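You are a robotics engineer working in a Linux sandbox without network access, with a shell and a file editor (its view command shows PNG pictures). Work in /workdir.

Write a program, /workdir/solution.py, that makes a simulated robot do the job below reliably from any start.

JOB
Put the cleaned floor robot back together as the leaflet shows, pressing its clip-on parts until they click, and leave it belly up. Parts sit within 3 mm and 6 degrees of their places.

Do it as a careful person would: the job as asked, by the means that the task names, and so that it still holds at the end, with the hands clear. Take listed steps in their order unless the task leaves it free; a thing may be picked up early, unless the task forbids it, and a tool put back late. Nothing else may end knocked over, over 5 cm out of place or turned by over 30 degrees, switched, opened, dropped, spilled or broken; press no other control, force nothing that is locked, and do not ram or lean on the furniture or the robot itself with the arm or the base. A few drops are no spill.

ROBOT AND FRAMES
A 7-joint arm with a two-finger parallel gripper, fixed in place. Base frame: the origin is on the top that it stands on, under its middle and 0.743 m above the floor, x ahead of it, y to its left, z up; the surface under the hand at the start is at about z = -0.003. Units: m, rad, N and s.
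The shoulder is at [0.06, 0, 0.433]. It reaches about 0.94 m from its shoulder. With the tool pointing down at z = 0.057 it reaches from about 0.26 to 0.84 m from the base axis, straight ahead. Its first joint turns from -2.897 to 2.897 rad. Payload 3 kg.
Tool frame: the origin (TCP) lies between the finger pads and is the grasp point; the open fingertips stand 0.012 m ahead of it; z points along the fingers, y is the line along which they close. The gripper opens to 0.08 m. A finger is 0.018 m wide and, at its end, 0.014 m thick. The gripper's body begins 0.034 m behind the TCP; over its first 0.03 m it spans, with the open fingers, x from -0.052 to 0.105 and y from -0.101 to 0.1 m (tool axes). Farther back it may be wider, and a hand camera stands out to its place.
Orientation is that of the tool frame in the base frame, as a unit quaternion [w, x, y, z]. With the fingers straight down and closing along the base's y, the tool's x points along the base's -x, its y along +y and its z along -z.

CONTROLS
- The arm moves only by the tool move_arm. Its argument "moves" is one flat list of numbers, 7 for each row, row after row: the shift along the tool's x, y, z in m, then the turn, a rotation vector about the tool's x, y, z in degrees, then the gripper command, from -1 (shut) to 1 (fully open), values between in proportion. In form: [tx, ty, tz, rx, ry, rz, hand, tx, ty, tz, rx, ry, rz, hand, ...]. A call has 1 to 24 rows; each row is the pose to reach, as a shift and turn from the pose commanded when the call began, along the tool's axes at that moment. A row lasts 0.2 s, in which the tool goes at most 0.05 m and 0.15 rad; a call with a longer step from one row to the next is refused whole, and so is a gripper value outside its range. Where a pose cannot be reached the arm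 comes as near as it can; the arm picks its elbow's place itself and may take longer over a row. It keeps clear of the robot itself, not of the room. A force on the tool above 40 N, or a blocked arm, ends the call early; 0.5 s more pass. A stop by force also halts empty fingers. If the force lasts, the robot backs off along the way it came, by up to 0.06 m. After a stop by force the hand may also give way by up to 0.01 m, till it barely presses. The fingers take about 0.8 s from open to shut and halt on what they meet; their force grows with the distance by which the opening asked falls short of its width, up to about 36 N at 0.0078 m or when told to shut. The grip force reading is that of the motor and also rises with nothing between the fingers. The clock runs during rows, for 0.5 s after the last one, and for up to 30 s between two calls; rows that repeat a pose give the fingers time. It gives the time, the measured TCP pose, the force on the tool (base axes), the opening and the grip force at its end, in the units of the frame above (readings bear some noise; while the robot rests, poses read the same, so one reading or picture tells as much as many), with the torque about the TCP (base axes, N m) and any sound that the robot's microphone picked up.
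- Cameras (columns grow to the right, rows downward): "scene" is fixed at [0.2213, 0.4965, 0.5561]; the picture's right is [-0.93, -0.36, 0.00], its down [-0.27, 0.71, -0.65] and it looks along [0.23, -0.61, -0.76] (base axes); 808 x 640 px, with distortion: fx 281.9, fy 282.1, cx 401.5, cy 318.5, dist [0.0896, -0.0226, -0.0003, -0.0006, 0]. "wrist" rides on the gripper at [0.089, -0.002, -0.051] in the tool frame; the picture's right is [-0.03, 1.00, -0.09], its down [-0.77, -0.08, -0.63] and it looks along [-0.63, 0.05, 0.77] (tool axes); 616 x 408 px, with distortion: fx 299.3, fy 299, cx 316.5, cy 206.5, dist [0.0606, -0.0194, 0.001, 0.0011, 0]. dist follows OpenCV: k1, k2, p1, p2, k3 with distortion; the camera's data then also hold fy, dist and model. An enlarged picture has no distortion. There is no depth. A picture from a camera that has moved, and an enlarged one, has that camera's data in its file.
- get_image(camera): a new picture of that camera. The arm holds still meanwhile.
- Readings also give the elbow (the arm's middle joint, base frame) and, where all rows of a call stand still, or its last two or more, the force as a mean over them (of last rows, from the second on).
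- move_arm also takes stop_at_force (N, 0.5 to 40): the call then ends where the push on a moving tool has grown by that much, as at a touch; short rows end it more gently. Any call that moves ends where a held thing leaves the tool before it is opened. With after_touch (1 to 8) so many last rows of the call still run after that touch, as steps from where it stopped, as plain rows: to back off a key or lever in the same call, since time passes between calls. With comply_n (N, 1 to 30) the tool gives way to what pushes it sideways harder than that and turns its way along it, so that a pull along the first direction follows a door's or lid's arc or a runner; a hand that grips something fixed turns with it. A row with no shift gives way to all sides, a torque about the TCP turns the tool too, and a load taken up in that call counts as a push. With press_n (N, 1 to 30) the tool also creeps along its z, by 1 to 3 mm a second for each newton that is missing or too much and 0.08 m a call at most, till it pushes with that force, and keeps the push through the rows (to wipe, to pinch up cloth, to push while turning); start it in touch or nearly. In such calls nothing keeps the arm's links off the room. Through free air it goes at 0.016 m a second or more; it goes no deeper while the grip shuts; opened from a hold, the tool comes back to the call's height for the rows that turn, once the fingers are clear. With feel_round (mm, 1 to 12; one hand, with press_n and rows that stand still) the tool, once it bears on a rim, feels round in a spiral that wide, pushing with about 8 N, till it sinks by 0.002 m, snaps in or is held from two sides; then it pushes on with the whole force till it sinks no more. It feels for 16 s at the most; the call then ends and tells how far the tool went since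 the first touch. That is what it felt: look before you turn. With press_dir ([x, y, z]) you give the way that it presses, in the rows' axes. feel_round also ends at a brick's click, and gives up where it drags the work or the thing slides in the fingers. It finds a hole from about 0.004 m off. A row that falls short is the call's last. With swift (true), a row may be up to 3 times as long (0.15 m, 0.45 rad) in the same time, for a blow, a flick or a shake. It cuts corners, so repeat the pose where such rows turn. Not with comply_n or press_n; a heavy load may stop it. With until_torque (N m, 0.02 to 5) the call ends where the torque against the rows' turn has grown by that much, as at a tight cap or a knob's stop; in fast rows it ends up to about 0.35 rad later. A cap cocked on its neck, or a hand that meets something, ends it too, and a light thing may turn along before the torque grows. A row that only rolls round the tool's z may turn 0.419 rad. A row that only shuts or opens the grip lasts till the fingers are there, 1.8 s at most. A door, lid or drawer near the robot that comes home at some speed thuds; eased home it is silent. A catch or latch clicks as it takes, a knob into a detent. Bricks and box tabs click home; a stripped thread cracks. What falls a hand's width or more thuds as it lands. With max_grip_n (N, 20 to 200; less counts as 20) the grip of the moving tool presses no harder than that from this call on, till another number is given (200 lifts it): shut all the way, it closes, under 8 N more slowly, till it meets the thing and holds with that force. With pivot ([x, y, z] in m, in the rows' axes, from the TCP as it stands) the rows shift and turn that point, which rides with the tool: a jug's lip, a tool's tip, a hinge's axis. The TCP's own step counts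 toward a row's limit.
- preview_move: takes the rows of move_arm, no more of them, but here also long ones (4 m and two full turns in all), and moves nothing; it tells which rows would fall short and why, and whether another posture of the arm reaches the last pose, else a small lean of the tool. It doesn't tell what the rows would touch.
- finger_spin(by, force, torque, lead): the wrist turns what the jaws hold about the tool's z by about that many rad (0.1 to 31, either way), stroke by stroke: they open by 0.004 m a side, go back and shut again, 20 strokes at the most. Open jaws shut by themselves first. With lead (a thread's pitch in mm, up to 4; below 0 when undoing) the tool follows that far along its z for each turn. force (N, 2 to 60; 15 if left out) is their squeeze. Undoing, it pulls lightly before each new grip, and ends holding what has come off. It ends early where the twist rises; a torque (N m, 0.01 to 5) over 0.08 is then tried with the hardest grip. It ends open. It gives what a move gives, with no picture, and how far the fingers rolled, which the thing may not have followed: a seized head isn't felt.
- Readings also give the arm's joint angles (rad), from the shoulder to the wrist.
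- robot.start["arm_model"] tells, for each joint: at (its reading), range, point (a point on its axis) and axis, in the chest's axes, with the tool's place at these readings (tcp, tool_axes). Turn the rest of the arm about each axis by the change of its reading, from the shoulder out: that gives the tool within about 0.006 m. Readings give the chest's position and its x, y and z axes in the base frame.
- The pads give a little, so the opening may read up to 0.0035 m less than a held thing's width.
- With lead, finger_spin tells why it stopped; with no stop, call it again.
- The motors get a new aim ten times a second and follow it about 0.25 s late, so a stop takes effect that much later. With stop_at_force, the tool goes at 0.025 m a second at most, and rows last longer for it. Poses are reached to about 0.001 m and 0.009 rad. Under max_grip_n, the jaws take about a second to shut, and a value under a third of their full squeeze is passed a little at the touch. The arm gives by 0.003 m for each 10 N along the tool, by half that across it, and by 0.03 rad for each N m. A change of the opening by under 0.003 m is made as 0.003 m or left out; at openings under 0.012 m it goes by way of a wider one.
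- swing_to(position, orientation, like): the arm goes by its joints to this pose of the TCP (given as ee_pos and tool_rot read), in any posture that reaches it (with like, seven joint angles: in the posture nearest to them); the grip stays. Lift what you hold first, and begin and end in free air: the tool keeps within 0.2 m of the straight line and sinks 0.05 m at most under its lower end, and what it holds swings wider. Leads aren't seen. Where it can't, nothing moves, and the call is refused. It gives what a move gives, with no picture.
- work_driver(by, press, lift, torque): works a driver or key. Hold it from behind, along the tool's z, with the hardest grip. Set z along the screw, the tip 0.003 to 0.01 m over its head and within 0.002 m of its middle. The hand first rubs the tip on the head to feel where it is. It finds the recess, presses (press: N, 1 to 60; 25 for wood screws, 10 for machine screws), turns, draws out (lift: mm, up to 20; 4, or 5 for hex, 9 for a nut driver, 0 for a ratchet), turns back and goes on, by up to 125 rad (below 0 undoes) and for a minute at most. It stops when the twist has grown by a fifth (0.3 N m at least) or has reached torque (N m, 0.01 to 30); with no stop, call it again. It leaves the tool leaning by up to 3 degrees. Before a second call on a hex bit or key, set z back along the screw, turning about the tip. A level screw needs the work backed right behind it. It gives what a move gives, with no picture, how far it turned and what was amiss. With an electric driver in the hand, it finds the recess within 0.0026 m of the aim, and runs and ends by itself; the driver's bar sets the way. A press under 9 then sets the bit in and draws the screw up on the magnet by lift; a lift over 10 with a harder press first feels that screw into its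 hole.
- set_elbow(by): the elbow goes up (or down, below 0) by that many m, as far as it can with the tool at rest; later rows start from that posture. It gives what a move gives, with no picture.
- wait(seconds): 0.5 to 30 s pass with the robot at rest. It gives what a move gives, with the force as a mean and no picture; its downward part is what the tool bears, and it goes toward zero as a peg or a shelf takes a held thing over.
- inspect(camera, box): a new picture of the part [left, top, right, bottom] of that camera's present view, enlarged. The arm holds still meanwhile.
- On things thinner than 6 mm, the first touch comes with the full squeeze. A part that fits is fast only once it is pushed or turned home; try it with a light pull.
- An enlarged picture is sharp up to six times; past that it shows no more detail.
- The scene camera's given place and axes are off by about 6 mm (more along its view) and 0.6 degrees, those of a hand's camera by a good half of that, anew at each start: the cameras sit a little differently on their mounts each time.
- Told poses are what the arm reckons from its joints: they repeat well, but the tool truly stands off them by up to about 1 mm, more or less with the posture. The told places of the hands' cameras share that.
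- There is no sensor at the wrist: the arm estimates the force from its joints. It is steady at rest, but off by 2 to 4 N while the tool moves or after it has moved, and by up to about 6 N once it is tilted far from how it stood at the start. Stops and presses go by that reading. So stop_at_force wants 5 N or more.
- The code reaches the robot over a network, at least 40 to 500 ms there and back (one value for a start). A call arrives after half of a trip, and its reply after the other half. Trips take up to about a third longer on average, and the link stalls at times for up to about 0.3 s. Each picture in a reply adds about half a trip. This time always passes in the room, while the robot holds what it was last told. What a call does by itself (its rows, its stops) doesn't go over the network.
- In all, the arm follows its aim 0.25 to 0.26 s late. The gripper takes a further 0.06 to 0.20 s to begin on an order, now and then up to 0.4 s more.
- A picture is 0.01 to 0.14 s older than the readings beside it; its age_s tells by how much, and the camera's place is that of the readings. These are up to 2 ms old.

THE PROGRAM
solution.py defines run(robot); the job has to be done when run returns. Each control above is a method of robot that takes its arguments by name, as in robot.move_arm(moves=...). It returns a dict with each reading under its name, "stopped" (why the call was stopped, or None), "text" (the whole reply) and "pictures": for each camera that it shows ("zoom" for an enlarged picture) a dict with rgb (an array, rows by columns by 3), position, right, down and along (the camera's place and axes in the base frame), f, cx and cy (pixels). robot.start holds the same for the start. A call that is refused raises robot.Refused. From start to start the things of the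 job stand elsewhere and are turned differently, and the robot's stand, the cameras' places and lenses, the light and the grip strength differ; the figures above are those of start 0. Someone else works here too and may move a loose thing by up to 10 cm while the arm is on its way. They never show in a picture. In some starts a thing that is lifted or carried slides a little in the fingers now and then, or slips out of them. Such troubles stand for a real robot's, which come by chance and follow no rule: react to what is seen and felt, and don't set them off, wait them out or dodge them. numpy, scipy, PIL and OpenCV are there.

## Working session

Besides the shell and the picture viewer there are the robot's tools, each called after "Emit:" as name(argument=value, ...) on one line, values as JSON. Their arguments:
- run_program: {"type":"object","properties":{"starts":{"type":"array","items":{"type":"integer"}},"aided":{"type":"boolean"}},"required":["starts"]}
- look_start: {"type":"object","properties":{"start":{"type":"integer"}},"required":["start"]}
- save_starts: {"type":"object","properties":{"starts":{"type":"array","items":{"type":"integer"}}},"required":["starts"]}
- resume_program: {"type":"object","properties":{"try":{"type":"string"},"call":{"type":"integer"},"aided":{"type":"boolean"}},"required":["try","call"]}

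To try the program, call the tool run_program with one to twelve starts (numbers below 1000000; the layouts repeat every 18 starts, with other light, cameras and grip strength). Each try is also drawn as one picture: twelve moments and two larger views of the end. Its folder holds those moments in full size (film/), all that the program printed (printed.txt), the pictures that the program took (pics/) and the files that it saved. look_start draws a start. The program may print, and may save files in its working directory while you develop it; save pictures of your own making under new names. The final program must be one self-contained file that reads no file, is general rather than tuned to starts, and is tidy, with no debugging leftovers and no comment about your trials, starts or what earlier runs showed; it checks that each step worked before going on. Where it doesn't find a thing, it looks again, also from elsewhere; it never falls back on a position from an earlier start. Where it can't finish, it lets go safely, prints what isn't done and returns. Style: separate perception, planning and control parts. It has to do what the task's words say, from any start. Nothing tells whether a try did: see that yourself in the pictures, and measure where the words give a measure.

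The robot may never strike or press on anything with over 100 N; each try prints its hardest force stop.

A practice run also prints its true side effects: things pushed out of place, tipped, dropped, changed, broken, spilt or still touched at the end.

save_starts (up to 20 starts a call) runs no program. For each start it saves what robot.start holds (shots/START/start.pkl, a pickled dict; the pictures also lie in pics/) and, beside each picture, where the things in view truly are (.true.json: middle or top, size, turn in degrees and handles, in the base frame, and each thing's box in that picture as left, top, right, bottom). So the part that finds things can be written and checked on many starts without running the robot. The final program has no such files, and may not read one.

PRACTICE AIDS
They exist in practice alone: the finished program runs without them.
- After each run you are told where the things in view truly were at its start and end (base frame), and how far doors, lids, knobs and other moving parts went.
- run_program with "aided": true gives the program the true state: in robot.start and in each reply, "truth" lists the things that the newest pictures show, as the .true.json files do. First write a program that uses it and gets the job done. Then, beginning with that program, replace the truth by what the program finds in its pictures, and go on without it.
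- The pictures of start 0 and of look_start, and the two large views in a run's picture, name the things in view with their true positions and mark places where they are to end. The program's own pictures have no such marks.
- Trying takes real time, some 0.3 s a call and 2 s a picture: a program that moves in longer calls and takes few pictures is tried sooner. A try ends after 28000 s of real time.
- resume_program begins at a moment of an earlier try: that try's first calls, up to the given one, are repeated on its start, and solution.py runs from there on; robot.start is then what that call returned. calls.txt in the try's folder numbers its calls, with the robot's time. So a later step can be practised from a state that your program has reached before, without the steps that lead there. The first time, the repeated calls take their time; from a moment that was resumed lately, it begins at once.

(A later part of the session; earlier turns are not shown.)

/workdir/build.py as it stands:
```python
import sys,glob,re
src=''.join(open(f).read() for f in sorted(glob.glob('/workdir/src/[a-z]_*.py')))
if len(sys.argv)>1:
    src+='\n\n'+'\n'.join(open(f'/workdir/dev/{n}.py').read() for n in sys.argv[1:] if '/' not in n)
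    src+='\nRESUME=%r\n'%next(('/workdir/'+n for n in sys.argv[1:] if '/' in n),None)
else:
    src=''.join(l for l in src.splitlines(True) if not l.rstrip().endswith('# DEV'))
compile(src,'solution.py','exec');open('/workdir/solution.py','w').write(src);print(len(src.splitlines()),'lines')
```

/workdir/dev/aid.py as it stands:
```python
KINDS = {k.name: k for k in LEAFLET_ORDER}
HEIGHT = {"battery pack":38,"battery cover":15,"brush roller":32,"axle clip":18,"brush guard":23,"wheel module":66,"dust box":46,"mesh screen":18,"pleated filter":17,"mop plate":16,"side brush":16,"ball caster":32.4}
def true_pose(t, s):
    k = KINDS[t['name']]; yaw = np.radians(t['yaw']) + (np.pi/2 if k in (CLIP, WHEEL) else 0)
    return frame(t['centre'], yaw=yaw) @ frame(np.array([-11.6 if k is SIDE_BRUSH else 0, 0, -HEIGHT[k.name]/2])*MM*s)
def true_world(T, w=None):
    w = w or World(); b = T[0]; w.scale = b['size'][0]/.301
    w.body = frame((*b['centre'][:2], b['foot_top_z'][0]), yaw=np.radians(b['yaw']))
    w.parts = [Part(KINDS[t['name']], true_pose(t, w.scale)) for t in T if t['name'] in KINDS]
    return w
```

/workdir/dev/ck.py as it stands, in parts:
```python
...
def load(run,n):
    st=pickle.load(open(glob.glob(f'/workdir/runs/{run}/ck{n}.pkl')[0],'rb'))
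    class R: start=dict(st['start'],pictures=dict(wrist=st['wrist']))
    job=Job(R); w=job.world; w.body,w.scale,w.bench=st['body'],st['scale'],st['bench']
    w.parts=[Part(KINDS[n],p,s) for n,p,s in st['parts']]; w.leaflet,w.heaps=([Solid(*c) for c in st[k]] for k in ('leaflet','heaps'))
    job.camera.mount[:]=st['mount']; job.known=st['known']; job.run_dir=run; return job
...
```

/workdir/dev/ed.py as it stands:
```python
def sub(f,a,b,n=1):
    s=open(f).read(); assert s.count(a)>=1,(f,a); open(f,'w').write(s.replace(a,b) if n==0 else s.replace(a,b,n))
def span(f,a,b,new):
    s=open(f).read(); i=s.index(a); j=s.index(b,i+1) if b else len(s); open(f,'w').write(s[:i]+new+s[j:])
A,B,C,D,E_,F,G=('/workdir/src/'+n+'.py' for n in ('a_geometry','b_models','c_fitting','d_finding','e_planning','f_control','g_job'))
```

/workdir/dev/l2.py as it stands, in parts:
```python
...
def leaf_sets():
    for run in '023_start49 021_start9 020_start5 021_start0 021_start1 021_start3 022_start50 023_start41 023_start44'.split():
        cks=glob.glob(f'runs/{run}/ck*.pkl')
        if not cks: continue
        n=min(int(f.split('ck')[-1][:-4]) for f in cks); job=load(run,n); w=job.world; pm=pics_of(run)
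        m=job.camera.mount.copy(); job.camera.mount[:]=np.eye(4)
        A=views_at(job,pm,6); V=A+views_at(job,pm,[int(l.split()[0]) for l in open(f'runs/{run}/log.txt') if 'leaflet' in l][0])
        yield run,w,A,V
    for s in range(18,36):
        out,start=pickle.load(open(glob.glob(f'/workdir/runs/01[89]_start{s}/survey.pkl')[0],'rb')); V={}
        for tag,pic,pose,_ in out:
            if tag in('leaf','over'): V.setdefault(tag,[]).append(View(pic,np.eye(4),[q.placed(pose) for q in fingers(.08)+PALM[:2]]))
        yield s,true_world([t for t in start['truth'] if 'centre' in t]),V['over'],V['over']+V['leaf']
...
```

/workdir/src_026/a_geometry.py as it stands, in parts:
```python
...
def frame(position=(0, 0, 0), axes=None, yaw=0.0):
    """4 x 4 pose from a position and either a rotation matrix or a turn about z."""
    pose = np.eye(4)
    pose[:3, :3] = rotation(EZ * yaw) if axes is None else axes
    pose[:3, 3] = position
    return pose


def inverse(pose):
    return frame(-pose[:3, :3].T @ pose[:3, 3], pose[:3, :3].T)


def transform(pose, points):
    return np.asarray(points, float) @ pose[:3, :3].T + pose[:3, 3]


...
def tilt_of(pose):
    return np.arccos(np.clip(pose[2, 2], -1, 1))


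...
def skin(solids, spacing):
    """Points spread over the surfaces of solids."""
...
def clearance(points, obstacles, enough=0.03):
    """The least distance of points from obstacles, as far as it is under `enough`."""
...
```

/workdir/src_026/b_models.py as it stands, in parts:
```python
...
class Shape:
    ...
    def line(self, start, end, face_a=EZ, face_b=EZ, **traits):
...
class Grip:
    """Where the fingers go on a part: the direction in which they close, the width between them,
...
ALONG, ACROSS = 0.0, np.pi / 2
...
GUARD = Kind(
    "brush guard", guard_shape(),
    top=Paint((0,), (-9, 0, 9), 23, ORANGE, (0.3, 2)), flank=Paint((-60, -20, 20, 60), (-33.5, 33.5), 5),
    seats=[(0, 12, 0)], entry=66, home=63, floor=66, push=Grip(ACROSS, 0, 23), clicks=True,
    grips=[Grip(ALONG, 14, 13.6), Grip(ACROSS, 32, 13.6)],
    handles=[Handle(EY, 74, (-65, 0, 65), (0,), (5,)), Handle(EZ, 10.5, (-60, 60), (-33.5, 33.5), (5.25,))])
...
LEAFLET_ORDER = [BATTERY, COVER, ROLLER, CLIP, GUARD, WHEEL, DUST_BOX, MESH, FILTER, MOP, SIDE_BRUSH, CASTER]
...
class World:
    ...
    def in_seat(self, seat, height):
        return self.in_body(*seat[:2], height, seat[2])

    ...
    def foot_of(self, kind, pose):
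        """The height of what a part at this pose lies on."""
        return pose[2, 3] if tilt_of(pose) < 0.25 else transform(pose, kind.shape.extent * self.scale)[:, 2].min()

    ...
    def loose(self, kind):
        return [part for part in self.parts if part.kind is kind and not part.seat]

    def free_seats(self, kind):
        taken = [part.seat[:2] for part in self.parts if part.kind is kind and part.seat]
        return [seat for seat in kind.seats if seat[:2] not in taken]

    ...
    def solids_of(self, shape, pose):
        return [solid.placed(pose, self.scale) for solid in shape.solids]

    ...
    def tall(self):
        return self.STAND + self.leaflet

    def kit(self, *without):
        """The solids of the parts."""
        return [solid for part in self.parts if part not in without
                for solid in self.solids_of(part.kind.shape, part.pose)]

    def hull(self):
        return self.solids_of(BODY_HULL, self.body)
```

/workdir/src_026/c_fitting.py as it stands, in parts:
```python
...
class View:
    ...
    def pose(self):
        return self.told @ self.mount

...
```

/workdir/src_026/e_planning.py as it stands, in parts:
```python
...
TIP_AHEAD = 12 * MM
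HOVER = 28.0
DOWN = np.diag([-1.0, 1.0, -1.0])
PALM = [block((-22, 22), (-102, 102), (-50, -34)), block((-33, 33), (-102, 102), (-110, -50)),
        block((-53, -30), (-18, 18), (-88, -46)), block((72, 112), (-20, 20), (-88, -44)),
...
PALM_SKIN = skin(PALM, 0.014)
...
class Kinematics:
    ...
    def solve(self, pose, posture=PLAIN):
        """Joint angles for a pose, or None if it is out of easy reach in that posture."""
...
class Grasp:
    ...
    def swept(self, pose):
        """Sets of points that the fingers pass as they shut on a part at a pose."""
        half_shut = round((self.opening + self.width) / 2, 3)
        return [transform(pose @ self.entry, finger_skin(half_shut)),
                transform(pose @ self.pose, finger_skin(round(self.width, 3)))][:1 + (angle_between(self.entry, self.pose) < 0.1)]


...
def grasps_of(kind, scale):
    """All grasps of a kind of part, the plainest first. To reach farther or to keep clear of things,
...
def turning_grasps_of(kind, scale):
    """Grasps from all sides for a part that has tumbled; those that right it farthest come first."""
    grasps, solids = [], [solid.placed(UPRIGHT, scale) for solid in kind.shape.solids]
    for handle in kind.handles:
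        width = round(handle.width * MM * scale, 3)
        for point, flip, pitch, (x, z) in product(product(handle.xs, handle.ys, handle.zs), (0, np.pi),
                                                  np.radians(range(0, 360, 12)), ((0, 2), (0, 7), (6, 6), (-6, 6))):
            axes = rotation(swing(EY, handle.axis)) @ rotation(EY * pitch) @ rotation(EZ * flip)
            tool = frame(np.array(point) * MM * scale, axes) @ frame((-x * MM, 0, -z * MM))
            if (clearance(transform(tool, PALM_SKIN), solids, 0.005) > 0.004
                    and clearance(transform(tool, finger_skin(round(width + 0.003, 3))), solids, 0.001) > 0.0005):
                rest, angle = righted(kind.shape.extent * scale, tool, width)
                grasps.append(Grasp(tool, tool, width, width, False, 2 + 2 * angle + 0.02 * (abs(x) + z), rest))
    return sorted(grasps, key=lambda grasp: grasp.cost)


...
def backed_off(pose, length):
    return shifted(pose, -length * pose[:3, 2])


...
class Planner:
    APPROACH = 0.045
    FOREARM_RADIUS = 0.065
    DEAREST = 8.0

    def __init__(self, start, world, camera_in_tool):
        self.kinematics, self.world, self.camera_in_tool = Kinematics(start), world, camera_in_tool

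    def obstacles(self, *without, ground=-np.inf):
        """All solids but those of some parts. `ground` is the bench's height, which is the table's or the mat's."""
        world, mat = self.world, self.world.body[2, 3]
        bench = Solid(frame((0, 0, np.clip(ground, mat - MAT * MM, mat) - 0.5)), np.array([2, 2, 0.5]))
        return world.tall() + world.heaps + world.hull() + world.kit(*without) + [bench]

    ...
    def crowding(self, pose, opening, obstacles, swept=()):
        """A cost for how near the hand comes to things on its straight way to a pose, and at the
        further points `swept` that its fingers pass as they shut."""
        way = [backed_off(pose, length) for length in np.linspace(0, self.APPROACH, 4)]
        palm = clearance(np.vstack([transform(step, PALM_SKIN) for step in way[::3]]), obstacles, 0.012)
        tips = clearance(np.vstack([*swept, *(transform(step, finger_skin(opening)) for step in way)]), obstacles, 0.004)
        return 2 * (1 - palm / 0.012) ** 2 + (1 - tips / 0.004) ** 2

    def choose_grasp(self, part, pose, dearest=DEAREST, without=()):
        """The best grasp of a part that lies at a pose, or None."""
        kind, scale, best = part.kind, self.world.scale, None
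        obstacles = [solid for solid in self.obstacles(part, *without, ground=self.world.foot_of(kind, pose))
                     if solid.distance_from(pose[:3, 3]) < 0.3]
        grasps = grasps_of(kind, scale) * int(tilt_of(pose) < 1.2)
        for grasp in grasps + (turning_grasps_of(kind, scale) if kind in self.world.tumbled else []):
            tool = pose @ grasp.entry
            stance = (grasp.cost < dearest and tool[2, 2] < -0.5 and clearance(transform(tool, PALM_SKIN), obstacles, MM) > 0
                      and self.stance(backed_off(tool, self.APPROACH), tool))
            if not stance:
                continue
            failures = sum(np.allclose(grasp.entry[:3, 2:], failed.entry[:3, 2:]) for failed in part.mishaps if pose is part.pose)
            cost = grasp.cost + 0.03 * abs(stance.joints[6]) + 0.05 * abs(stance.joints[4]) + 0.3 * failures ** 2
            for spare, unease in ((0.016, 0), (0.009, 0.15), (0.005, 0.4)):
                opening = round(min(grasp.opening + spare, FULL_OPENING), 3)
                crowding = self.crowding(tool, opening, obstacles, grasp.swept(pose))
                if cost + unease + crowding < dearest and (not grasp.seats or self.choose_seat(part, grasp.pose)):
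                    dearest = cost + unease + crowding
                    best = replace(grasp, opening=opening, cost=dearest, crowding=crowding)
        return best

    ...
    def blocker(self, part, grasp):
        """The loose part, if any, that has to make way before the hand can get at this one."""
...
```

Emit:
run_program(starts=[4,12,10], aided=true)

```text
start 4: the program ran to its end; ended at 794 s after 541 calls; force stops 1, the hardest at 40 N; side effects: none; picture: runs/026_start4/film.png
truly, at the start (base frame, m): floor robot body middle [0.48, 0.014, 0.042], turned -132.0 degrees; battery pack middle [0.235, -0.089, 0.023], turned 41.0 degrees; brush roller middle [0.824, 0.273, 0.02], turned -127.0 degrees; dust box middle [0.631, 0.422, 0.027], turned 8.0 degrees; mesh screen middle [0.378, -0.193, 0.013], turned -138.0 degrees; pleated filter middle [0.22, -0.321, 0.012], turned -43.0 degrees; battery cover middle [0.097, -0.224, 0.011], turned -25.0 degrees; brush guard middle [0.85, 0.08, 0.013], turned 123.0 degrees; axle clip middle [0.651, 0.222, 0.013], turned -80.0 degrees; wheel module middle [0.607, 0.168, 0.037], turned 22.0 degrees; side brush middle [0.547, 0.313, 0.012], turned 33.0 degrees; axle clip middle [0.745, 0.367, 0.013], turned -69.0 degrees; wheel module middle [0.339, -0.127, 0.037], turned -144.0 degrees; side brush middle [0.269, -0.18, 0.012], turned 116.0 degrees; ball caster middle [0.455, 0.355, 0.012], turned 34.0 degrees; mop plate middle [0.358, -0.335, 0.012], turned 60.0 degrees
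truly, at the end (base frame, m): floor robot body middle [0.481, 0.014, 0.042], turned -132.0 degrees; brush roller middle [0.491, 0.007, 0.059], turned -132.0 degrees; dust box middle [0.541, -0.041, 0.057], turned 48.0 degrees; pleated filter middle [0.541, -0.041, 0.082], turned 48.0 degrees; battery cover middle [0.43, 0.061, 0.074], turned -132.0 degrees; brush guard middle [0.49, 0.006, 0.078], turned -132.0 degrees; axle clip middle [0.552, 0.075, 0.073], turned -132.0 degrees; wheel module middle [0.575, 0.099, 0.059], turned 48.0 degrees; side brush middle [0.474, 0.175, 0.08], turned 108.0 degrees; axle clip middle [0.427, -0.062, 0.073], turned -132.0 degrees; wheel module middle [0.405, -0.086, 0.059], turned -132.0 degrees; side brush middle [0.328, 0.016, 0.08], turned 108.0 degrees; ball caster middle [0.388, 0.1, 0.074], turned -34.0 degrees; mop plate middle [0.576, -0.072, 0.078], turned -132.0 degrees; service mat middle [0.48, 0.014, 0.003], turned -132.0 degrees; leaflet middle [0.709, -0.182, 0.128], turned -134.0 degrees
All parts are home.

start 12: the program ran to its end; ended at 534 s after 350 calls; force stops 0; side effects: none; picture: runs/026_start12/film.png
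truly, at the start (base frame, m): floor robot body middle [0.47, 0.052, 0.044], turned -125.0 degrees; battery pack middle [0.182, -0.138, 0.025], turned 70.0 degrees; brush roller middle [0.681, 0.297, 0.022], turned -126.0 degrees; dust box middle [0.643, 0.47, 0.029], turned -91.0 degrees; mesh screen middle [0.382, -0.192, 0.015], turned 37.0 degrees; pleated filter middle [0.295, -0.302, 0.015], turned -127.0 degrees; battery cover middle [0.172, -0.262, 0.014], turned -45.0 degrees; brush guard middle [0.814, 0.213, 0.017], turned -163.0 degrees; axle clip middle [0.583, 0.323, 0.015], turned 14.0 degrees; wheel module middle [0.559, 0.219, 0.039], turned 61.0 degrees; side brush middle [0.482, 0.333, 0.014], turned 43.0 degrees; axle clip middle [0.563, 0.385, 0.015], turned 169.0 degrees; wheel module middle [0.32, -0.091, 0.039], turned 29.0 degrees; ball caster middle [0.494, 0.397, 0.022], turned 10.0 degrees; mop plate middle [0.392, -0.294, 0.014], turned 48.0 degrees; orange t-shirt middle [0.321, -0.61, 0.042], its own corners (two of the hem, then the upper outer ends) [[0.289, -0.673, 0.0], [0.411, -0.501, 0.007], [0.402, -0.603, 0.0], [0.371, -0.628, -0.001]], the middle of its top edge [0.42, -0.597, 0.0], 14% lying open
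truly, at the end (base frame, m): floor robot body middle [0.47, 0.052, 0.044], turned -125.0 degrees; brush roller middle [0.481, 0.046, 0.061], turned -125.0 degrees; dust box middle [0.644, 0.47, 0.029], turned -91.0 degrees; mesh screen middle [0.382, -0.192, 0.015], turned 37.0 degrees; pleated filter middle [0.295, -0.302, 0.015], turned -127.0 degrees; battery cover middle [0.414, 0.091, 0.076], turned 55.0 degrees; brush guard middle [0.814, 0.213, 0.017], turned -163.0 degrees; axle clip middle [0.533, 0.12, 0.075], turned 55.0 degrees; wheel module middle [0.559, 0.219, 0.039], turned 61.0 degrees; side brush middle [0.482, 0.333, 0.014], turned 43.0 degrees; axle clip middle [0.427, -0.03, 0.075], turned -125.0 degrees; wheel module middle [0.32, -0.091, 0.039], turned 29.0 degrees; ball caster middle [0.495, 0.397, 0.022], turned 10.0 degrees; mop plate middle [0.392, -0.294, 0.014], turned 48.0 degrees; service mat middle [0.458, 0.046, 0.005], turned -126.0 degrees; leaflet middle [0.734, -0.087, 0.131], turned -126.0 degrees
brush guard: no grasp reaches it
brush guard: no grasp reaches it
brush guard: no grasp reaches it
brush guard: no grasp reaches it
brush guard: no grasp reaches it
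brush guard: no grasp reaches it
brush guard: no grasp reaches it
brush guard: no grasp reaches it
brush guard: no grasp reaches it
brush guard: no grasp reaches it
brush guard: no grasp reaches it
brush guard: no grasp reaches it
brush guard: no grasp reaches it
brush guard: no grasp reaches it
Stopped: the brush guard cannot be fitted.
Not fitted: brush guard, wheel module, dust box, mesh screen, pleated filter, mop plate, side brush, ball caster

start 10: the program ran to its end; ended at 838 s after 480 calls; force stops 1, the hardest at 40 N; side effects: none; picture: runs/026_start10/film.png
truly, at the start (base frame, m): floor robot body middle [0.343, 0.214, 0.039], turned -79.0 degrees; battery pack middle [0.244, -0.005, 0.02], turned 90.0 degrees; brush roller middle [0.334, 0.585, 0.017], turned -87.0 degrees; dust box middle [0.175, 0.647, 0.024], turned 173.0 degrees; mesh screen middle [0.429, -0.018, 0.01], turned 98.0 degrees; pleated filter middle [0.403, -0.209, 0.009], turned -40.0 degrees; battery cover middle [0.22, -0.208, 0.008], turned 63.0 degrees; brush guard middle [0.48, 0.609, 0.012], turned -90.0 degrees; axle clip middle [0.23, 0.515, 0.01], turned 31.0 degrees; wheel module middle [0.312, 0.427, 0.034], turned 113.0 degrees; side brush middle [0.168, 0.442, 0.009], turned -63.0 degrees; axle clip middle [0.047, 0.463, 0.002], turned 27.0 degrees; wheel module middle [0.346, 0.01, 0.034], turned 97.0 degrees; side brush middle [0.362, -0.094, 0.009], turned 27.0 degrees; ball caster middle [0.271, 0.576, 0.017], turned 7.0 degrees; mop plate middle [0.507, -0.074, 0.009], turned 106.0 degrees
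truly, at the end (base frame, m): floor robot body middle [0.344, 0.214, 0.039], turned -79.0 degrees; brush roller middle [0.355, 0.217, 0.056], turned -79.0 degrees; dust box middle [0.424, 0.23, 0.054], turned -79.0 degrees; pleated filter middle [0.424, 0.229, 0.079], turned 101.0 degrees; battery cover middle [0.275, 0.202, 0.071], turned 100.0 degrees; brush guard middle [0.355, 0.217, 0.075], turned -79.0 degrees; axle clip middle [0.372, 0.126, 0.07], turned 100.0 degrees; wheel module middle [0.332, 0.34, 0.056], turned 101.0 degrees; side brush middle [0.231, 0.308, 0.077], turned 40.0 degrees; axle clip middle [0.338, 0.308, 0.07], turned 101.0 degrees; wheel module middle [0.378, 0.094, 0.056], turned -79.0 degrees; side brush middle [0.264, 0.079, 0.076], turned -79.0 degrees; ball caster middle [0.219, 0.191, 0.071], turned 113.0 degrees; mop plate middle [0.47, 0.238, 0.075], turned 101.0 degrees; service mat middle [0.338, 0.218, 0.0], turned -85.0 degrees; leaflet middle [0.664, 0.306, 0.126], turned -85.0 degrees
All parts are home.
```

```bash
cd /workdir; for s in 4 10; do echo == $s; ./lg 026_start$s 'TROUBLE|GAVE|surveyed|doubtful|refus|moved|40 N|force on|thud|real time|rest|pushed|above' 150; done; echo == 12; ./lg 026_start12 'TROUBLE|GAVE|surveyed|doubtful|refus|moved|guard|real time|rest' 150 | head -20
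```

```text
== 4
77 73: doubtful ball caster 0.837 {-0.1 -2.5 4.6|7 t0} 
79 76: surveyed 15 0 
89 103:   ~ moved battery pack [4 -6 0] -2 
89 103:   ~ moved brush roller [2 -2 -1] 0 
92 104:   refusal it found no way there; nothing moved 
92 104: refused [0.22 0.531 -0.255 2.76 2.35 0.187 -3.08] [-0.872 0.515 -0.0251 2.68 -0.00873 -0.0167 -0.0471] 
121 148:   ~ moved battery pack [1 0 -15] 0 
122 150: pushed battery pack -0.0862 [0 0.9 -0.1] 
192 254:   ~ moved brush roller [1 0 -16] 0 
197 262: pushed brush roller -0.113 [-0.4 1.5 0.9] 
244 332:   ~ moved axle clip [-8 -3 0] 0 
330 468:   ~ moved wheel module [0 0 -9] 1 
331 472:   ~ moved wheel module [0 0 -7] 0 
331 472: pushed wheel module 0.672 [0.1 1.3 2.2] 
358 512:   ~ moved wheel module [0 0 -10] 0 
359 516:   ~ moved wheel module [0 0 -5] 0 
359 516: pushed wheel module 0.507 [-1.5 0.1 5.3] 
383 550:   ~ moved dust box [1 0 -16] 1 
388 558: pushed dust box 0.0236 [0 0.3 1.8] 
407 585:   ~ moved mesh screen [0 0 -19] -1 
412 594: pushed mesh screen -0.155 [0.4 1.5 1.1] 
436 629: pushed pleated filter -0.00419 [0.1 -0.1 0.9] 
464 677: pushed mop plate 0.595 [0.5 1.8 1.1] 
497 731:   refusal it found no way there; nothing moved 
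497 731: refused [-0.731 0.585 0.016 2.88 0.037 -0.326 1.42] [-0.162 0.38 0.312 2.59 2.61 -0.194 -0.177] 
532 787:   > heard: snap | stopped in row 12: the force on the tool passed its limit at 40 N (the readings are from after the stop) 
532 787: pushed ball caster 0.513 [0.8 0.8 -0.7] 
539 794: real time 1258 cpu 137.5 
== 10
65 82: doubtful battery cover 0.806 {-1.2 1.6 -1.7|-0 t1} 
68 90: surveyed 15 12 
75 116:   refusal it found no way there; nothing moved 
75 116: refused [-0.169 0.202 -0.119 2.2 -0.061 1.23 -0.007] [-0.413 0.472 0.0731 2.74 -2.66 0.0719 0.744] 
76 120:   refusal it found no way there; nothing moved 
76 120: refused [-0.304 0.337 -0.012 2.47 -1.37 0.653 0.372] [-0.413 0.472 0.0731 2.74 -2.66 0.0719 0.744] 
77 122:   refusal it found no way there; nothing moved 
77 122: refused [-0.358 0.403 0.028 2.6 -2.02 0.358 0.559] [-0.413 0.472 0.0731 2.74 -2.66 0.0719 0.744] 
78 124:   refusal it found no way there; nothing moved 
78 124: refused [-0.377 0.435 0.045 2.67 -2.35 0.215 0.665] [-0.413 0.472 0.0731 2.74 -2.66 0.0719 0.744] 
79 125:   refusal it found no way there; nothing moved 
79 125: refused [-0.426 0.45 0.079 2.71 -2.47 0.154 0.651] [-0.413 0.472 0.0731 2.74 -2.66 0.0719 0.744] 
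80 126:   refusal it found no way there; nothing moved 
85 134:   ~ moved battery pack [16 2 0] 3 
88 140:   refusal it found no way there; nothing moved 
88 140: refused [-0.211 0.284 -0.143 2.81 -2.54 -0.066 0.627] [-0.332 0.343 -0.00768 2.66 -0.00258 0.133 -2.9] 
107 176:   refusal it found no way there; nothing moved 
107 176: refused [-0.311 0.312 -0.012 2.72 0.03 0.11 0.176] [0.565 0.431 0.32 2.5 2.61 -0.263 -0.381] 
108 179:   refusal it found no way there; nothing moved 
108 179: refused [0.115 0.37 0.166 2.62 1.28 -0.082 -0.065] [0.565 0.431 0.32 2.5 2.61 -0.263 -0.381] 
120 200:   ~ moved battery pack [0 0 -17] 0 
121 202: pushed battery pack -0.694 [1 2.2 1.3] 
166 276:   ~ moved brush roller [0 0 -16] 0 
171 285: pushed brush roller -0.753 [-0.5 0.8 0.1] 
259 448:   ~ moved wheel module [1 1 -10] 0 
260 452:   ~ moved wheel module [-1 0 -5] 0 
260 452: pushed wheel module -0.605 [0.5 1.3 3.6] 
272 474:   refusal it found no way there; nothing moved 
272 474: refused [0.005 0.513 0.202 2.52 2.45 -0.154 0.74] [0.336 0.134 -0.0505 2.91 -0.0237 0.0956 0.126] 
272 474:   refusal it found no way there; nothing moved 
272 474: refused [0.005 0.513 0.202 2.52 2.45 -0.154 0.74] [0.171 0.324 0.0758 2.71 1.22 -0.0292 0.433] 
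286 504:   ~ moved wheel module [0 0 -10] 1 
287 508:   ~ moved wheel module [0 0 -6] 0 
287 508: pushed wheel module 0.00471 [2.1 1.4 1.9] 
307 546:   ~ moved dust box [-1 0 -18] 0 
312 556: pushed dust box -1.32 [0.1 0.9 2.9] 
332 590:   ~ moved mesh screen [0 0 -19] 0 
337 600: pushed mesh screen -1.18 [0.2 2 1.4] 
361 640: pushed pleated filter -0.589 [0.9 0.8 1.5] 
388 690: pushed mop plate -0.138 [1.5 1.5 1.7] 
422 752:   refusal it found no way there; nothing moved 
422 752: refused [-0.335 0.586 0.009 2.83 0.019 -0.276 0.227] [0.432 0.318 0.166 2.74 2.62 -0.101 0.398] 
423 756:   refusal it found no way there; nothing moved 
423 756: refused [0.098 0.447 0.042 2.79 1.27 -0.171 0.37] [0.432 0.318 0.166 2.74 2.62 -0.101 0.398] 
447 802:   refusal it found no way there; nothing moved 
447 802: refused [1.18 0.634 0.04 1.95 -0.049 0.564 -0.18] [0.586 0.305 0.422 2.65 2.65 -0.246 1.3] 
460 827:   > heard: snap | stopped in row 16: the force on the tool passed its limit at 40 N (the readings are from after the stop) 
460 827: pushed ball caster 0.00322 [-0.2 0.6 0.9] 
466 837: real time 1237 cpu 120.3 
== 12
44 34: spotted brush guard 0.915 {-0.6 1.1 -4.5|0 t4} 
89 89: doubtful brush roller 0.705 {-0.4 0.5 -1.6|178 t0} 
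92 97: surveyed 15 1 
140 180:   ~ moved battery pack [0 0 -5] 0 
141 186:   ~ moved battery pack [0 0 -10] 0 
188 247:   ~ moved brush roller [0 0 -15] 0 
240 327: examined brush guard 0.963 0.963 1 {0.7 -1.4 -0.1|-0 t6}  #30
240 327: TROUBLE brush guard no grasp reaches it 
248 340: examined brush guard 0.953 0.953 1 {0.8 -1.5 0|-0 t6}  #32
248 340: TROUBLE brush guard no grasp reaches it 
256 355: examined brush guard 0.959 0.959 1 {0.8 -1.2 -0.2|-0 t6}  #34
256 355: TROUBLE brush guard no grasp reaches it 
264 371: examined brush guard 0.96 0.96 1 {0.7 -1.6 -0.1|-0 t6}  #36
264 371: TROUBLE brush guard no grasp reaches it 
272 386: examined brush guard 0.958 0.958 1 {0.7 -1.3 0|-0 t6}  #38
272 386: TROUBLE brush guard no grasp reaches it 
280 403: examined brush guard 0.96 0.96 1 {0.5 -1.6 -0.3|-0 t6}  #40
280 403: TROUBLE brush guard no grasp reaches it 
288 418: examined brush guard 0.958 0.958 1 {0.7 -1.3 -0.2|-0 t6}  #42
288 418: TROUBLE brush guard no grasp reaches it 
```

```bash
cd /workdir && ./lg 026_start4 '^5[123][0-9] ' 170; ls runs/026_start12/*.pkl | tr '\n' ' '; cat > /tmp/t.py <<'EOF'
exec(open('dev/ck.py').read())
job=load('026_start12',246); w=job.world; P=job.planner; part=w.loose(GUARD)[0]; pose=part.pose; print(pose)
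obst=P.obstacles(part,ground=w.foot_of(GUARD,pose))
for g in grasps_of(GUARD,w.scale):
    if not np.allclose(g.entry,g.pose): continue
    tool=pose@g.entry
    print(round(g.cost,2),round(g.width*1e3),tool[:3,2],[P.kinematics.solve(q) is not None for q in (tool,backed_off(tool,.045))],round(clearance(transform(tool,PALM_SKIN),obst),4),round(P.crowding(tool,round(g.opening+.009,3),obst,g.swept(pose)),1))
EOF
python3 /tmp/t.py
```

```text
511 756: examined ball caster 0.858 0.858 1 {-0.4 1.2 -0.1|-5 t0}  #87
511 756: grasp ball caster 0.0246 0 True 0.0277 0.044 
513 760: confirm 0.887 0.942 1 {-0.3 1.0 0.2|-7 t0}  #88
517 766: gripped 0.0263 0.0277 [0.8 2.2 0.8] 
519 768: in hand 0.968 0.754 <0.1 -0.1 0.1|0.1 0.6 1.7> {0 -0.3 0.4|-8 t1}  #89
523 772: in hand 0.957 0.755 <-0.4 0 0.3|0 0.6 -1.5> {-0.3 0 -0.5|-8 t1}  #90
523 772: body 0.993 0.0539 <0.3 -0.2 0|0 0 0> 2  #91
525 777:   at 61.09 for 61 [-0.2 0.6 0.8] 
526 778: release at 56.56 0 
531 784:   > stopped in row 6: touch 
532 787:   > heard: snap | stopped in row 12: the force on the tool passed its limit at 40 N (the readings are from after the stop) 
532 787: pushed ball caster 0.513 [0.8 0.8 -0.7] 
533 788: SEATED ball caster 1 {-0.6 -0.5 -0.4|-8 t0} 
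539 794: relocated 0.956 <-0.5 -0.3 0.2|-0.1 0 0.1>  #92
539 794: review brush roller 0.693 0.732 {1.0 -0.9 1.7|-0 t0} 
539 794: review wheel module 0.916 0.726 {0.8 0 -0.2|-0 t0} 
539 794: review side brush 0.894 1 {0.4 0.6 -0.8|-0 t0} 
539 794: review dust box 0.964 0.0135 {0.7 0.5 -0.3|-0 t0} 
539 794: review battery pack 0 0 {0.3 1.1 1.9|-0 t0} 
539 794: review battery cover 0.96 1 {-0.3 -1.1 0.3|-0 t0} 
539 794: review wheel module 0.94 0.722 {-0.1 0.1 -0.3|-0 t0} 
539 794: review mesh screen 0 0 {0.1 0.2 -1.3|1 t0} 
539 794: review pleated filter 0.952 1 {0.7 0.4 0.1|-0 t0} 
539 794: review mop plate 0.921 0.776 {0 -0.3 -0.5|-0 t0} 
539 794: review side brush 0.925 1 {0.3 -0.3 -0.9|-0 t0} 
539 794: review axle clip 0.739 0.818 {0 0.3 -0.2|-0 t0} 
539 794: review brush guard 0.929 1 {-0.4 -0.8 0.2|-0 t0} 
539 794: review axle clip 0.694 0.818 {-0.1 0.4 -0.3|-0 t0} 
539 794: review ball caster 0.689 0.758 {-0.7 -0.1 0|-8 t0} 
539 794: real time 1258 cpu 137.5 
runs/026_start12/ck117.pkl runs/026_start12/ck143.pkl runs/026_start12/ck168.pkl runs/026_start12/ck194.pkl runs/026_start12/ck214.pkl runs/026_start12/ck235.pkl runs/026_start12/ck246.pkl runs/026_start12/ck254.pkl runs/026_start12/ck262.pkl runs/026_start12/ck270.pkl runs/026_start12/ck278.pkl runs/026_start12/ck286.pkl runs/026_start12/ck294.pkl runs/026_start12/ck302.pkl runs/026_start12/ck310.pkl runs/026_start12/ck318.pkl runs/026_start12/ck326.pkl runs/026_start12/ck334.pkl runs/026_start12/ck342.pkl runs/026_start12/ck350.pkl runs/026_start12/ck92.pkl [[ 0.956 -0.28   0.083  0.813]
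 [ 0.286  0.956 -0.072  0.214]
 [-0.059  0.092  0.994  0.006]
 [ 0.     0.     0.     1.   ]]
0.0 14 [-0.083  0.072 -0.994] [False, False] 0.0285 0.0
0.0 14 [-0.083  0.072 -0.994] [False, False] -0.0039 3.5
0.1 31 [-0.083  0.072 -0.994] [False, False] -0.0037 3.7
0.1 31 [-0.083  0.072 -0.994] [False, False] -0.0037 3.7
1.17 14 [-0.033 -0.095 -0.995] [False, False] 0.03 0.0
1.17 14 [-0.131  0.236 -0.963] [False, False] 0.0209 0.0
1.17 14 [-0.131  0.236 -0.963] [False, False] -0.0037 4.2
1.17 14 [-0.033 -0.095 -0.995] [False, False] -0.0028 3.0
1.27 31 [ 0.084  0.12  -0.989] [True, True] -0.0043 3.7
1.27 31 [-0.248  0.021 -0.969] [False, False] -0.0037 3.4
1.27 31 [-0.248  0.021 -0.969] [False, False] -0.0037 3.4
1.27 31 [ 0.084  0.12  -0.989] [True, True] -0.0043 3.7
1.35 14 [ 0.018 -0.26  -0.966] [False, False] 0.03 0.0
1.35 14 [-0.174  0.394 -0.902] [False, False] 0.005 0.7
1.35 14 [-0.174  0.394 -0.902] [False, False] -0.0073 12.0
1.35 14 [ 0.018 -0.26  -0.966] [False, False] 0.0042 0.8
1.45 31 [ 0.249  0.165 -0.954] [True, True] -0.0042 3.6
1.45 31 [-0.405 -0.031 -0.914] [False, False] 0.0042 0.8
1.45 31 [-0.405 -0.031 -0.914] [False, False] 0.0042 0.8
1.45 31 [ 0.249  0.165 -0.954] [True, True] -0.0042 3.6
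1.52 14 [ 0.068 -0.416 -0.907] [False, False] 0.0201 0.0
1.52 14 [-0.212  0.54  -0.815] [False, False] -0.002 6.3
1.52 14 [-0.212  0.54  -0.815] [False, False] -0.0099 18.9
1.52 14 [ 0.068 -0.416 -0.907] [False, False] 0.023 0.0
1.62 31 [ 0.406  0.205 -0.891] [True, True] -0.0043 3.7
1.62 31 [-0.55  -0.081 -0.831] [False, False] 0.0134 0.0
1.62 31 [-0.55  -0.081 -0.831] [False, False] 0.0014 1.6
1.62 31 [ 0.406  0.205 -0.891] [True, True] -0.0043 3.7
1.7 14 [ 0.116 -0.559 -0.821] [False, False] -0.0005 2.2
1.7 14 [-0.244  0.669 -0.702] [False, False] -0.0154 10.4
1.7 14 [-0.244  0.669 -0.702] [False, False] -0.0216 26.5
1.7 14 [ 0.116 -0.559 -0.821] [False, False] 0.03 0.0
1.8 31 [ 0.551  0.239 -0.8  ] [True, True] -0.0049 4.0
1.8 31 [-0.678 -0.129 -0.723] [False, False] 0.0213 0.0
1.8 31 [-0.678 -0.129 -0.723] [False, False] -0.0185 12.9
1.8 31 [ 0.551  0.239 -0.8  ] [True, True] -0.0044 3.7
1.87 14 [ 0.161 -0.686 -0.71 ] [False, False] -0.0208 14.9
1.87 14 [-0.268  0.778 -0.568] [False, False] -0.0313 29.7
1.87 14 [-0.268  0.778 -0.568] [False, False] -0.0403 38.0
1.87 14 [ 0.161 -0.686 -0.71 ] [False, False] 0.0222 0.0
1.97 31 [ 0.679  0.265 -0.684] [True, True] -0.0249 18.9
1.97 31 [-0.786 -0.173 -0.593] [False, False] 0.0111 0.0
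1.97 31 [-0.786 -0.173 -0.593] [False, False] -0.0375 34.0
1.97 31 [ 0.679  0.265 -0.684] [True, True] -0.0044 3.8
```

```bash
cd /workdir && cat > /tmp/t.py <<'EOF'
exec(open('dev/ck.py').read())
job=load('026_start12',246); w=job.world; P=job.planner; part=w.loose(GUARD)[0]; pose=part.pose
print([(h.pose[:3,3],h.half) for h in w.heaps]); print([(s.pose[:3,3],s.half) for s in w.leaflet])
for g in grasps_of(GUARD,w.scale):
    tool=pose@g.entry
    if np.allclose(g.entry,g.pose) and P.kinematics.solve(tool) is not None:
        print(round(g.cost,2),[round(clearance(transform(tool,PALM_SKIN),[s]),4) for s in w.leaflet+w.heaps])
EOF
python3 /tmp/t.py; ls runs/026_start12/film
```

```text
[(array([ 0.368, -0.476,  0.007]), array([0.024, 0.024, 0.051]))]
[(array([ 0.723, -0.068,  0.122]), array([0.21 , 0.148, 0.005])), (array([ 0.777, -0.105,  0.063]), array([0.21 , 0.045, 0.062])), (array([ 0.79 , -0.115,  0.182]), array([0.21 , 0.01 , 0.057]))]
1.27 [np.float64(-0.0043), np.float64(0.0182), 0.03, 0.03]
1.27 [np.float64(-0.0043), np.float64(0.0182), 0.03, 0.03]
1.45 [np.float64(-0.0042), np.float64(0.0189), 0.03, 0.03]
1.45 [np.float64(-0.0042), np.float64(0.0189), 0.03, 0.03]
1.62 [np.float64(-0.0043), np.float64(0.0215), 0.03, 0.03]
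1.62 [np.float64(-0.0043), np.float64(0.0215), 0.03, 0.03]
1.8 [np.float64(-0.0044), np.float64(0.0252), 0.03, 0.03]
1.8 [np.float64(-0.0044), np.float64(0.0252), 0.03, 0.03]
1.97 [np.float64(-0.0044), 0.03, 0.03, 0.03]
1.97 [np.float64(-0.0044), 0.03, 0.03, 0.03]
00_0s.png
01_24s.png
02_61s.png
03_87s.png
04_117s.png
05_150s.png
06_178s.png
07_222s.png
08_279s.png
09_350s.png
10_439s.png
11_534s.png
```

View /workdir/runs/026_start12/film.png

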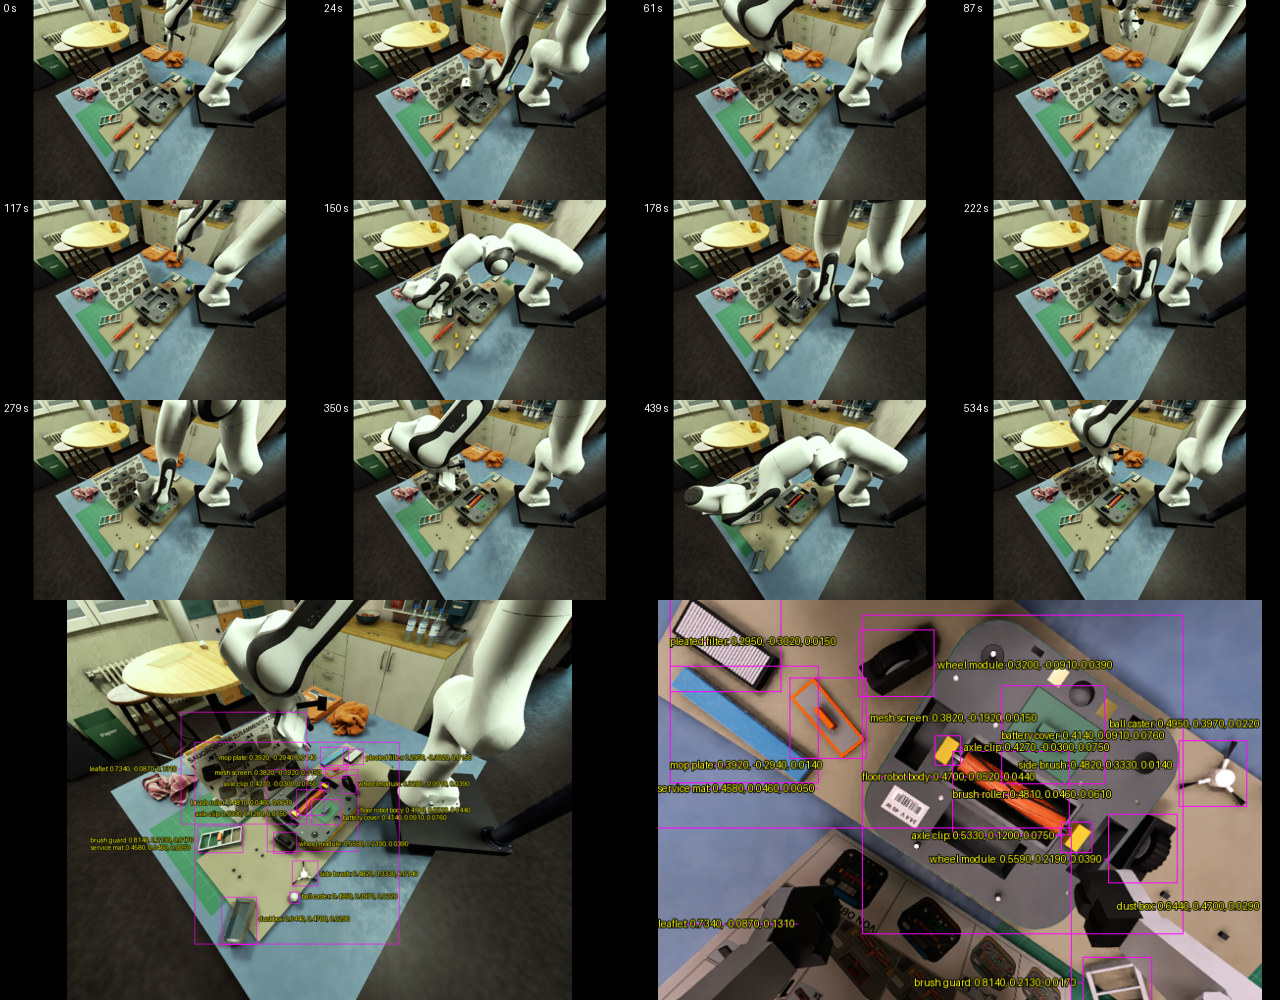

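```bash
cd /workdir && cat > /tmp/e.py <<'EOF'
exec(open('dev/ed.py').read())
sub(B,"grips=[Grip(ALONG, 14, 13.6), Grip(ACROSS, 32, 13.6)],","""grips=[Grip(ALONG, 14, 13.6), Grip(ACROSS, 32, 13.6), Grip(ALONG, 4.2, 2.5, ((77, 0), (-77, 0)), seats=False),
           Grip(ACROSS, 7, 2.5, tuple(product((-59, -24, 24, 59), (-33.5, 33.5))), seats=False)],""")
sub(E_,"""        grasps = grasps_of(kind, scale) * int(tilt_of(pose) < 1.2)
        for grasp in grasps + (turning_grasps_of(kind, scale) if kind in self.world.tumbled else []):
            tool = pose @ grasp.entry
""","""
        def grasps():
            yield from grasps_of(kind, scale) if tilt_of(pose) < 1.2 else ()
            yield from turning_grasps_of(kind, scale) if dearest > TURNING_COST else ()

        for grasp in grasps():
            tool = pose @ grasp.entry
""")
sub(E_,"False, 2 + 2 * angle","False, TURNING_COST + 2 * angle")
sub(E_,"HOVER = 28.0\n","HOVER = 28.0\nTURNING_COST = 3.5\n")
sub(E_,"DEAREST = 8.0","DEAREST = 9.5")
EOF
python3 /tmp/e.py
cat > dev/p4.py <<'EOF'
exec(open('dev/ck.py').read()); import time,collections
rng=np.random.default_rng(int(sys.argv[1])); tally=collections.Counter()
for run in sys.argv[2:]:
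    n=min(int(f.split('ck')[-1][:-4]) for f in glob.glob(f'runs/{run}/ck*.pkl')); job=load(run,n); w=job.world; P=job.planner; line=run
    for k in LEAFLET_ORDER:
        for p in w.loose(k):
            home=p.pose
            for trial in range(4):
                for _ in range(200):
                    q=frame((*(home[:2,3]+rng.uniform(-.07,.07,2)),w.body[2,3]),yaw=rng.uniform(0,7)); b=(inverse(w.body)@q)[:2,3]
                    if clearance(skin(w.solids_of(k.shape,q),.006),w.tall()+w.hull()+w.kit(p))>.004 and np.hypot(*q[:2,3])<.89 and abs(b[1])<.25: break
                else: continue
                p.pose=q; g=P.choose_grasp(p,q); o=P.blocker(p,g); tally['n']+=1
                if o:
                    og=P.choose_grasp(o,o.pose); tally['block']+=1
                    if og is None or og.crowding>1.5: line+=f' [{k.name} blocker {o.kind.name} {og and round(og.crowding,1)}]'; tally['badblock']+=1
                elif g is None or g.crowding>1.5 or g.cost>3.5: line+=f' [{k.name} {q[:2,3].round(2)} body {b.round(2)} {g and (round(g.cost,1),round(g.crowding,1))}]'; tally['none' if g is None else 'poor']+=1
            p.seat=w.free_seats(k)[0]; p.pose=w.in_seat(p.seat,k.home)
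    print(line.replace('np.float64',''),flush=True)
print(tally)
EOF
(timeout 570 python3 dev/p4.py 1 026_start4 026_start12 026_start10 025_start2 025_start6 025_start7 025_start8 > /tmp/a.txt 2>&1 &) ; timeout 570 python3 dev/p4.py 2 025_start11 025_start13 025_start15 025_start16 025_start17 021_start1 021_start3 021_start9 > /tmp/b.txt 2>&1; sleep 5; cat /tmp/a.txt /tmp/b.txt
```

```text
026_start4 [battery pack [ 0.17 -0.05] body [ 0.26 -0.19] None]
026_start12
026_start10 [battery pack [0.19 0.05] body [ 0.13 -0.18] None] [battery pack [0.2  0.04] body [ 0.14 -0.17] None]
025_start2
025_start6
025_start7
025_start8
Counter({'n': 420, 'none': 3, 'block': 3})
025_start11
025_start13 [side brush [0.22 0.23] body [-0.18 -0.11] None]
025_start15 [axle clip [0.37 0.79] body [-0.49  0.01] None]
025_start16
025_start17 [battery pack [ 0.05 -0.16] body [ 0.42 -0.18] ((4.0), (1.1))]
021_start1 [battery pack [ 0.14 -0.09] body [ 0.29 -0.15] ((5.7), (1.6))]
021_start3
021_start9 [wheel module [ 0.54 -0.31] body [-0.17  0.01] ((2.9), (2.4))]
Counter({'n': 468, 'poor': 3, 'none': 2, 'block': 2})
```

```bash
cd /workdir && python3 - <<'EOF'
import pickle
for n in (402,464):
    f=f'runs/025_start13/ck{n}.pkl'; st=pickle.load(open(f,'rb')); st['tumbled']=['side brush']; pickle.dump(st,open(f,'wb')); print([(n,s) for n,p,s in st['parts'] if n=='side brush'],st['lost'])
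EOF
python3 build.py aid devlog runs/025_start13/ck402.pkl
```

```text
[('side brush', (108.1, -104.2, np.float64(0.0)))] [0.2656 0.2709 0.1243]
[('side brush', (108.1, -104.2, np.float64(0.0)))] [0.3329 0.1458 0.1252]
2304 lines
```

Emit:
resume_program(try="025_start13", call=402, aided=true)

```text
start 13: the program ran to its end; ended at 3424 s after 1060 calls; force stops 1, the hardest at 40 N; side effects: none; picture: runs/027_start13/film.png
truly, at the start (base frame, m): floor robot body middle [0.361, 0.072, 0.039], turned -80.0 degrees; battery pack middle [0.251, -0.222, 0.021], turned -180.0 degrees; brush roller middle [0.374, 0.386, 0.019], turned -89.0 degrees; dust box middle [0.207, 0.404, 0.025], turned -67.0 degrees; mesh screen middle [0.426, -0.141, 0.012], turned -119.0 degrees; pleated filter middle [0.363, -0.337, 0.012], turned -98.0 degrees; battery cover middle [0.237, -0.344, 0.011], turned 69.0 degrees; brush guard middle [0.498, 0.401, 0.015], turned 6.0 degrees; axle clip middle [0.291, 0.395, 0.012], turned 101.0 degrees; wheel module middle [0.341, 0.27, 0.034], turned -111.0 degrees; side brush middle [0.194, 0.282, 0.011], turned -164.0 degrees; axle clip middle [0.034, 0.356, 0.005], turned -6.0 degrees; wheel module middle [0.356, -0.121, 0.034], turned 105.0 degrees; side brush middle [0.342, -0.205, 0.011], turned 7.0 degrees; ball caster middle [0.244, 0.536, 0.012], turned -97.0 degrees; mop plate middle [0.5, -0.276, 0.011], turned -66.0 degrees
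truly, at the end (base frame, m): floor robot body middle [0.362, 0.072, 0.039], turned -80.0 degrees; brush roller middle [0.373, 0.074, 0.056], turned -80.0 degrees; dust box middle [0.437, 0.085, 0.053], turned -79.0 degrees; mesh screen middle [0.469, -0.108, 0.012], turned -121.0 degrees; pleated filter middle [0.436, 0.085, 0.076], turned 101.0 degrees; battery cover middle [0.299, 0.06, 0.069], turned 100.0 degrees; brush guard middle [0.373, 0.074, 0.073], turned -80.0 degrees; axle clip middle [0.389, -0.011, 0.068], turned -80.0 degrees; wheel module middle [0.352, 0.188, 0.055], turned -80.0 degrees; side brush middle [0.258, 0.159, 0.074], turned 37.0 degrees; axle clip middle [0.283, 0.084, 0.074], turned -160.0 degrees; wheel module middle [0.394, -0.041, 0.055], turned 100.0 degrees; side brush middle [0.288, -0.054, 0.074], turned -79.0 degrees; ball caster middle [0.198, 0.276, 0.019], turned 39.0 degrees; mop plate middle [0.479, 0.093, 0.072], turned 100.0 degrees; leaflet middle [0.655, 0.112, 0.129], turned -87.0 degrees
side brush: no grasp reaches it
side brush: no grasp reaches it
side brush: no grasp reaches it
side brush: no grasp reaches it
side brush: no grasp reaches it
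side brush: no grasp reaches it
side brush: no grasp reaches it
side brush: no grasp reaches it
side brush: no grasp reaches it
side brush: no grasp reaches it
side brush: no grasp reaches it
side brush: no grasp reaches it
side brush: no grasp reaches it
side brush: it slipped out of the fingers
ball caster: the body has moved
ball caster: the body has moved
ball caster: the body has moved
ball caster: the body has moved
ball caster: the body has moved
ball caster: the body has moved
ball caster: the body has moved
ball caster: the body has moved
ball caster: the body has moved
Stopped: the ball caster cannot be fitted.
Not fitted: ball caster
```

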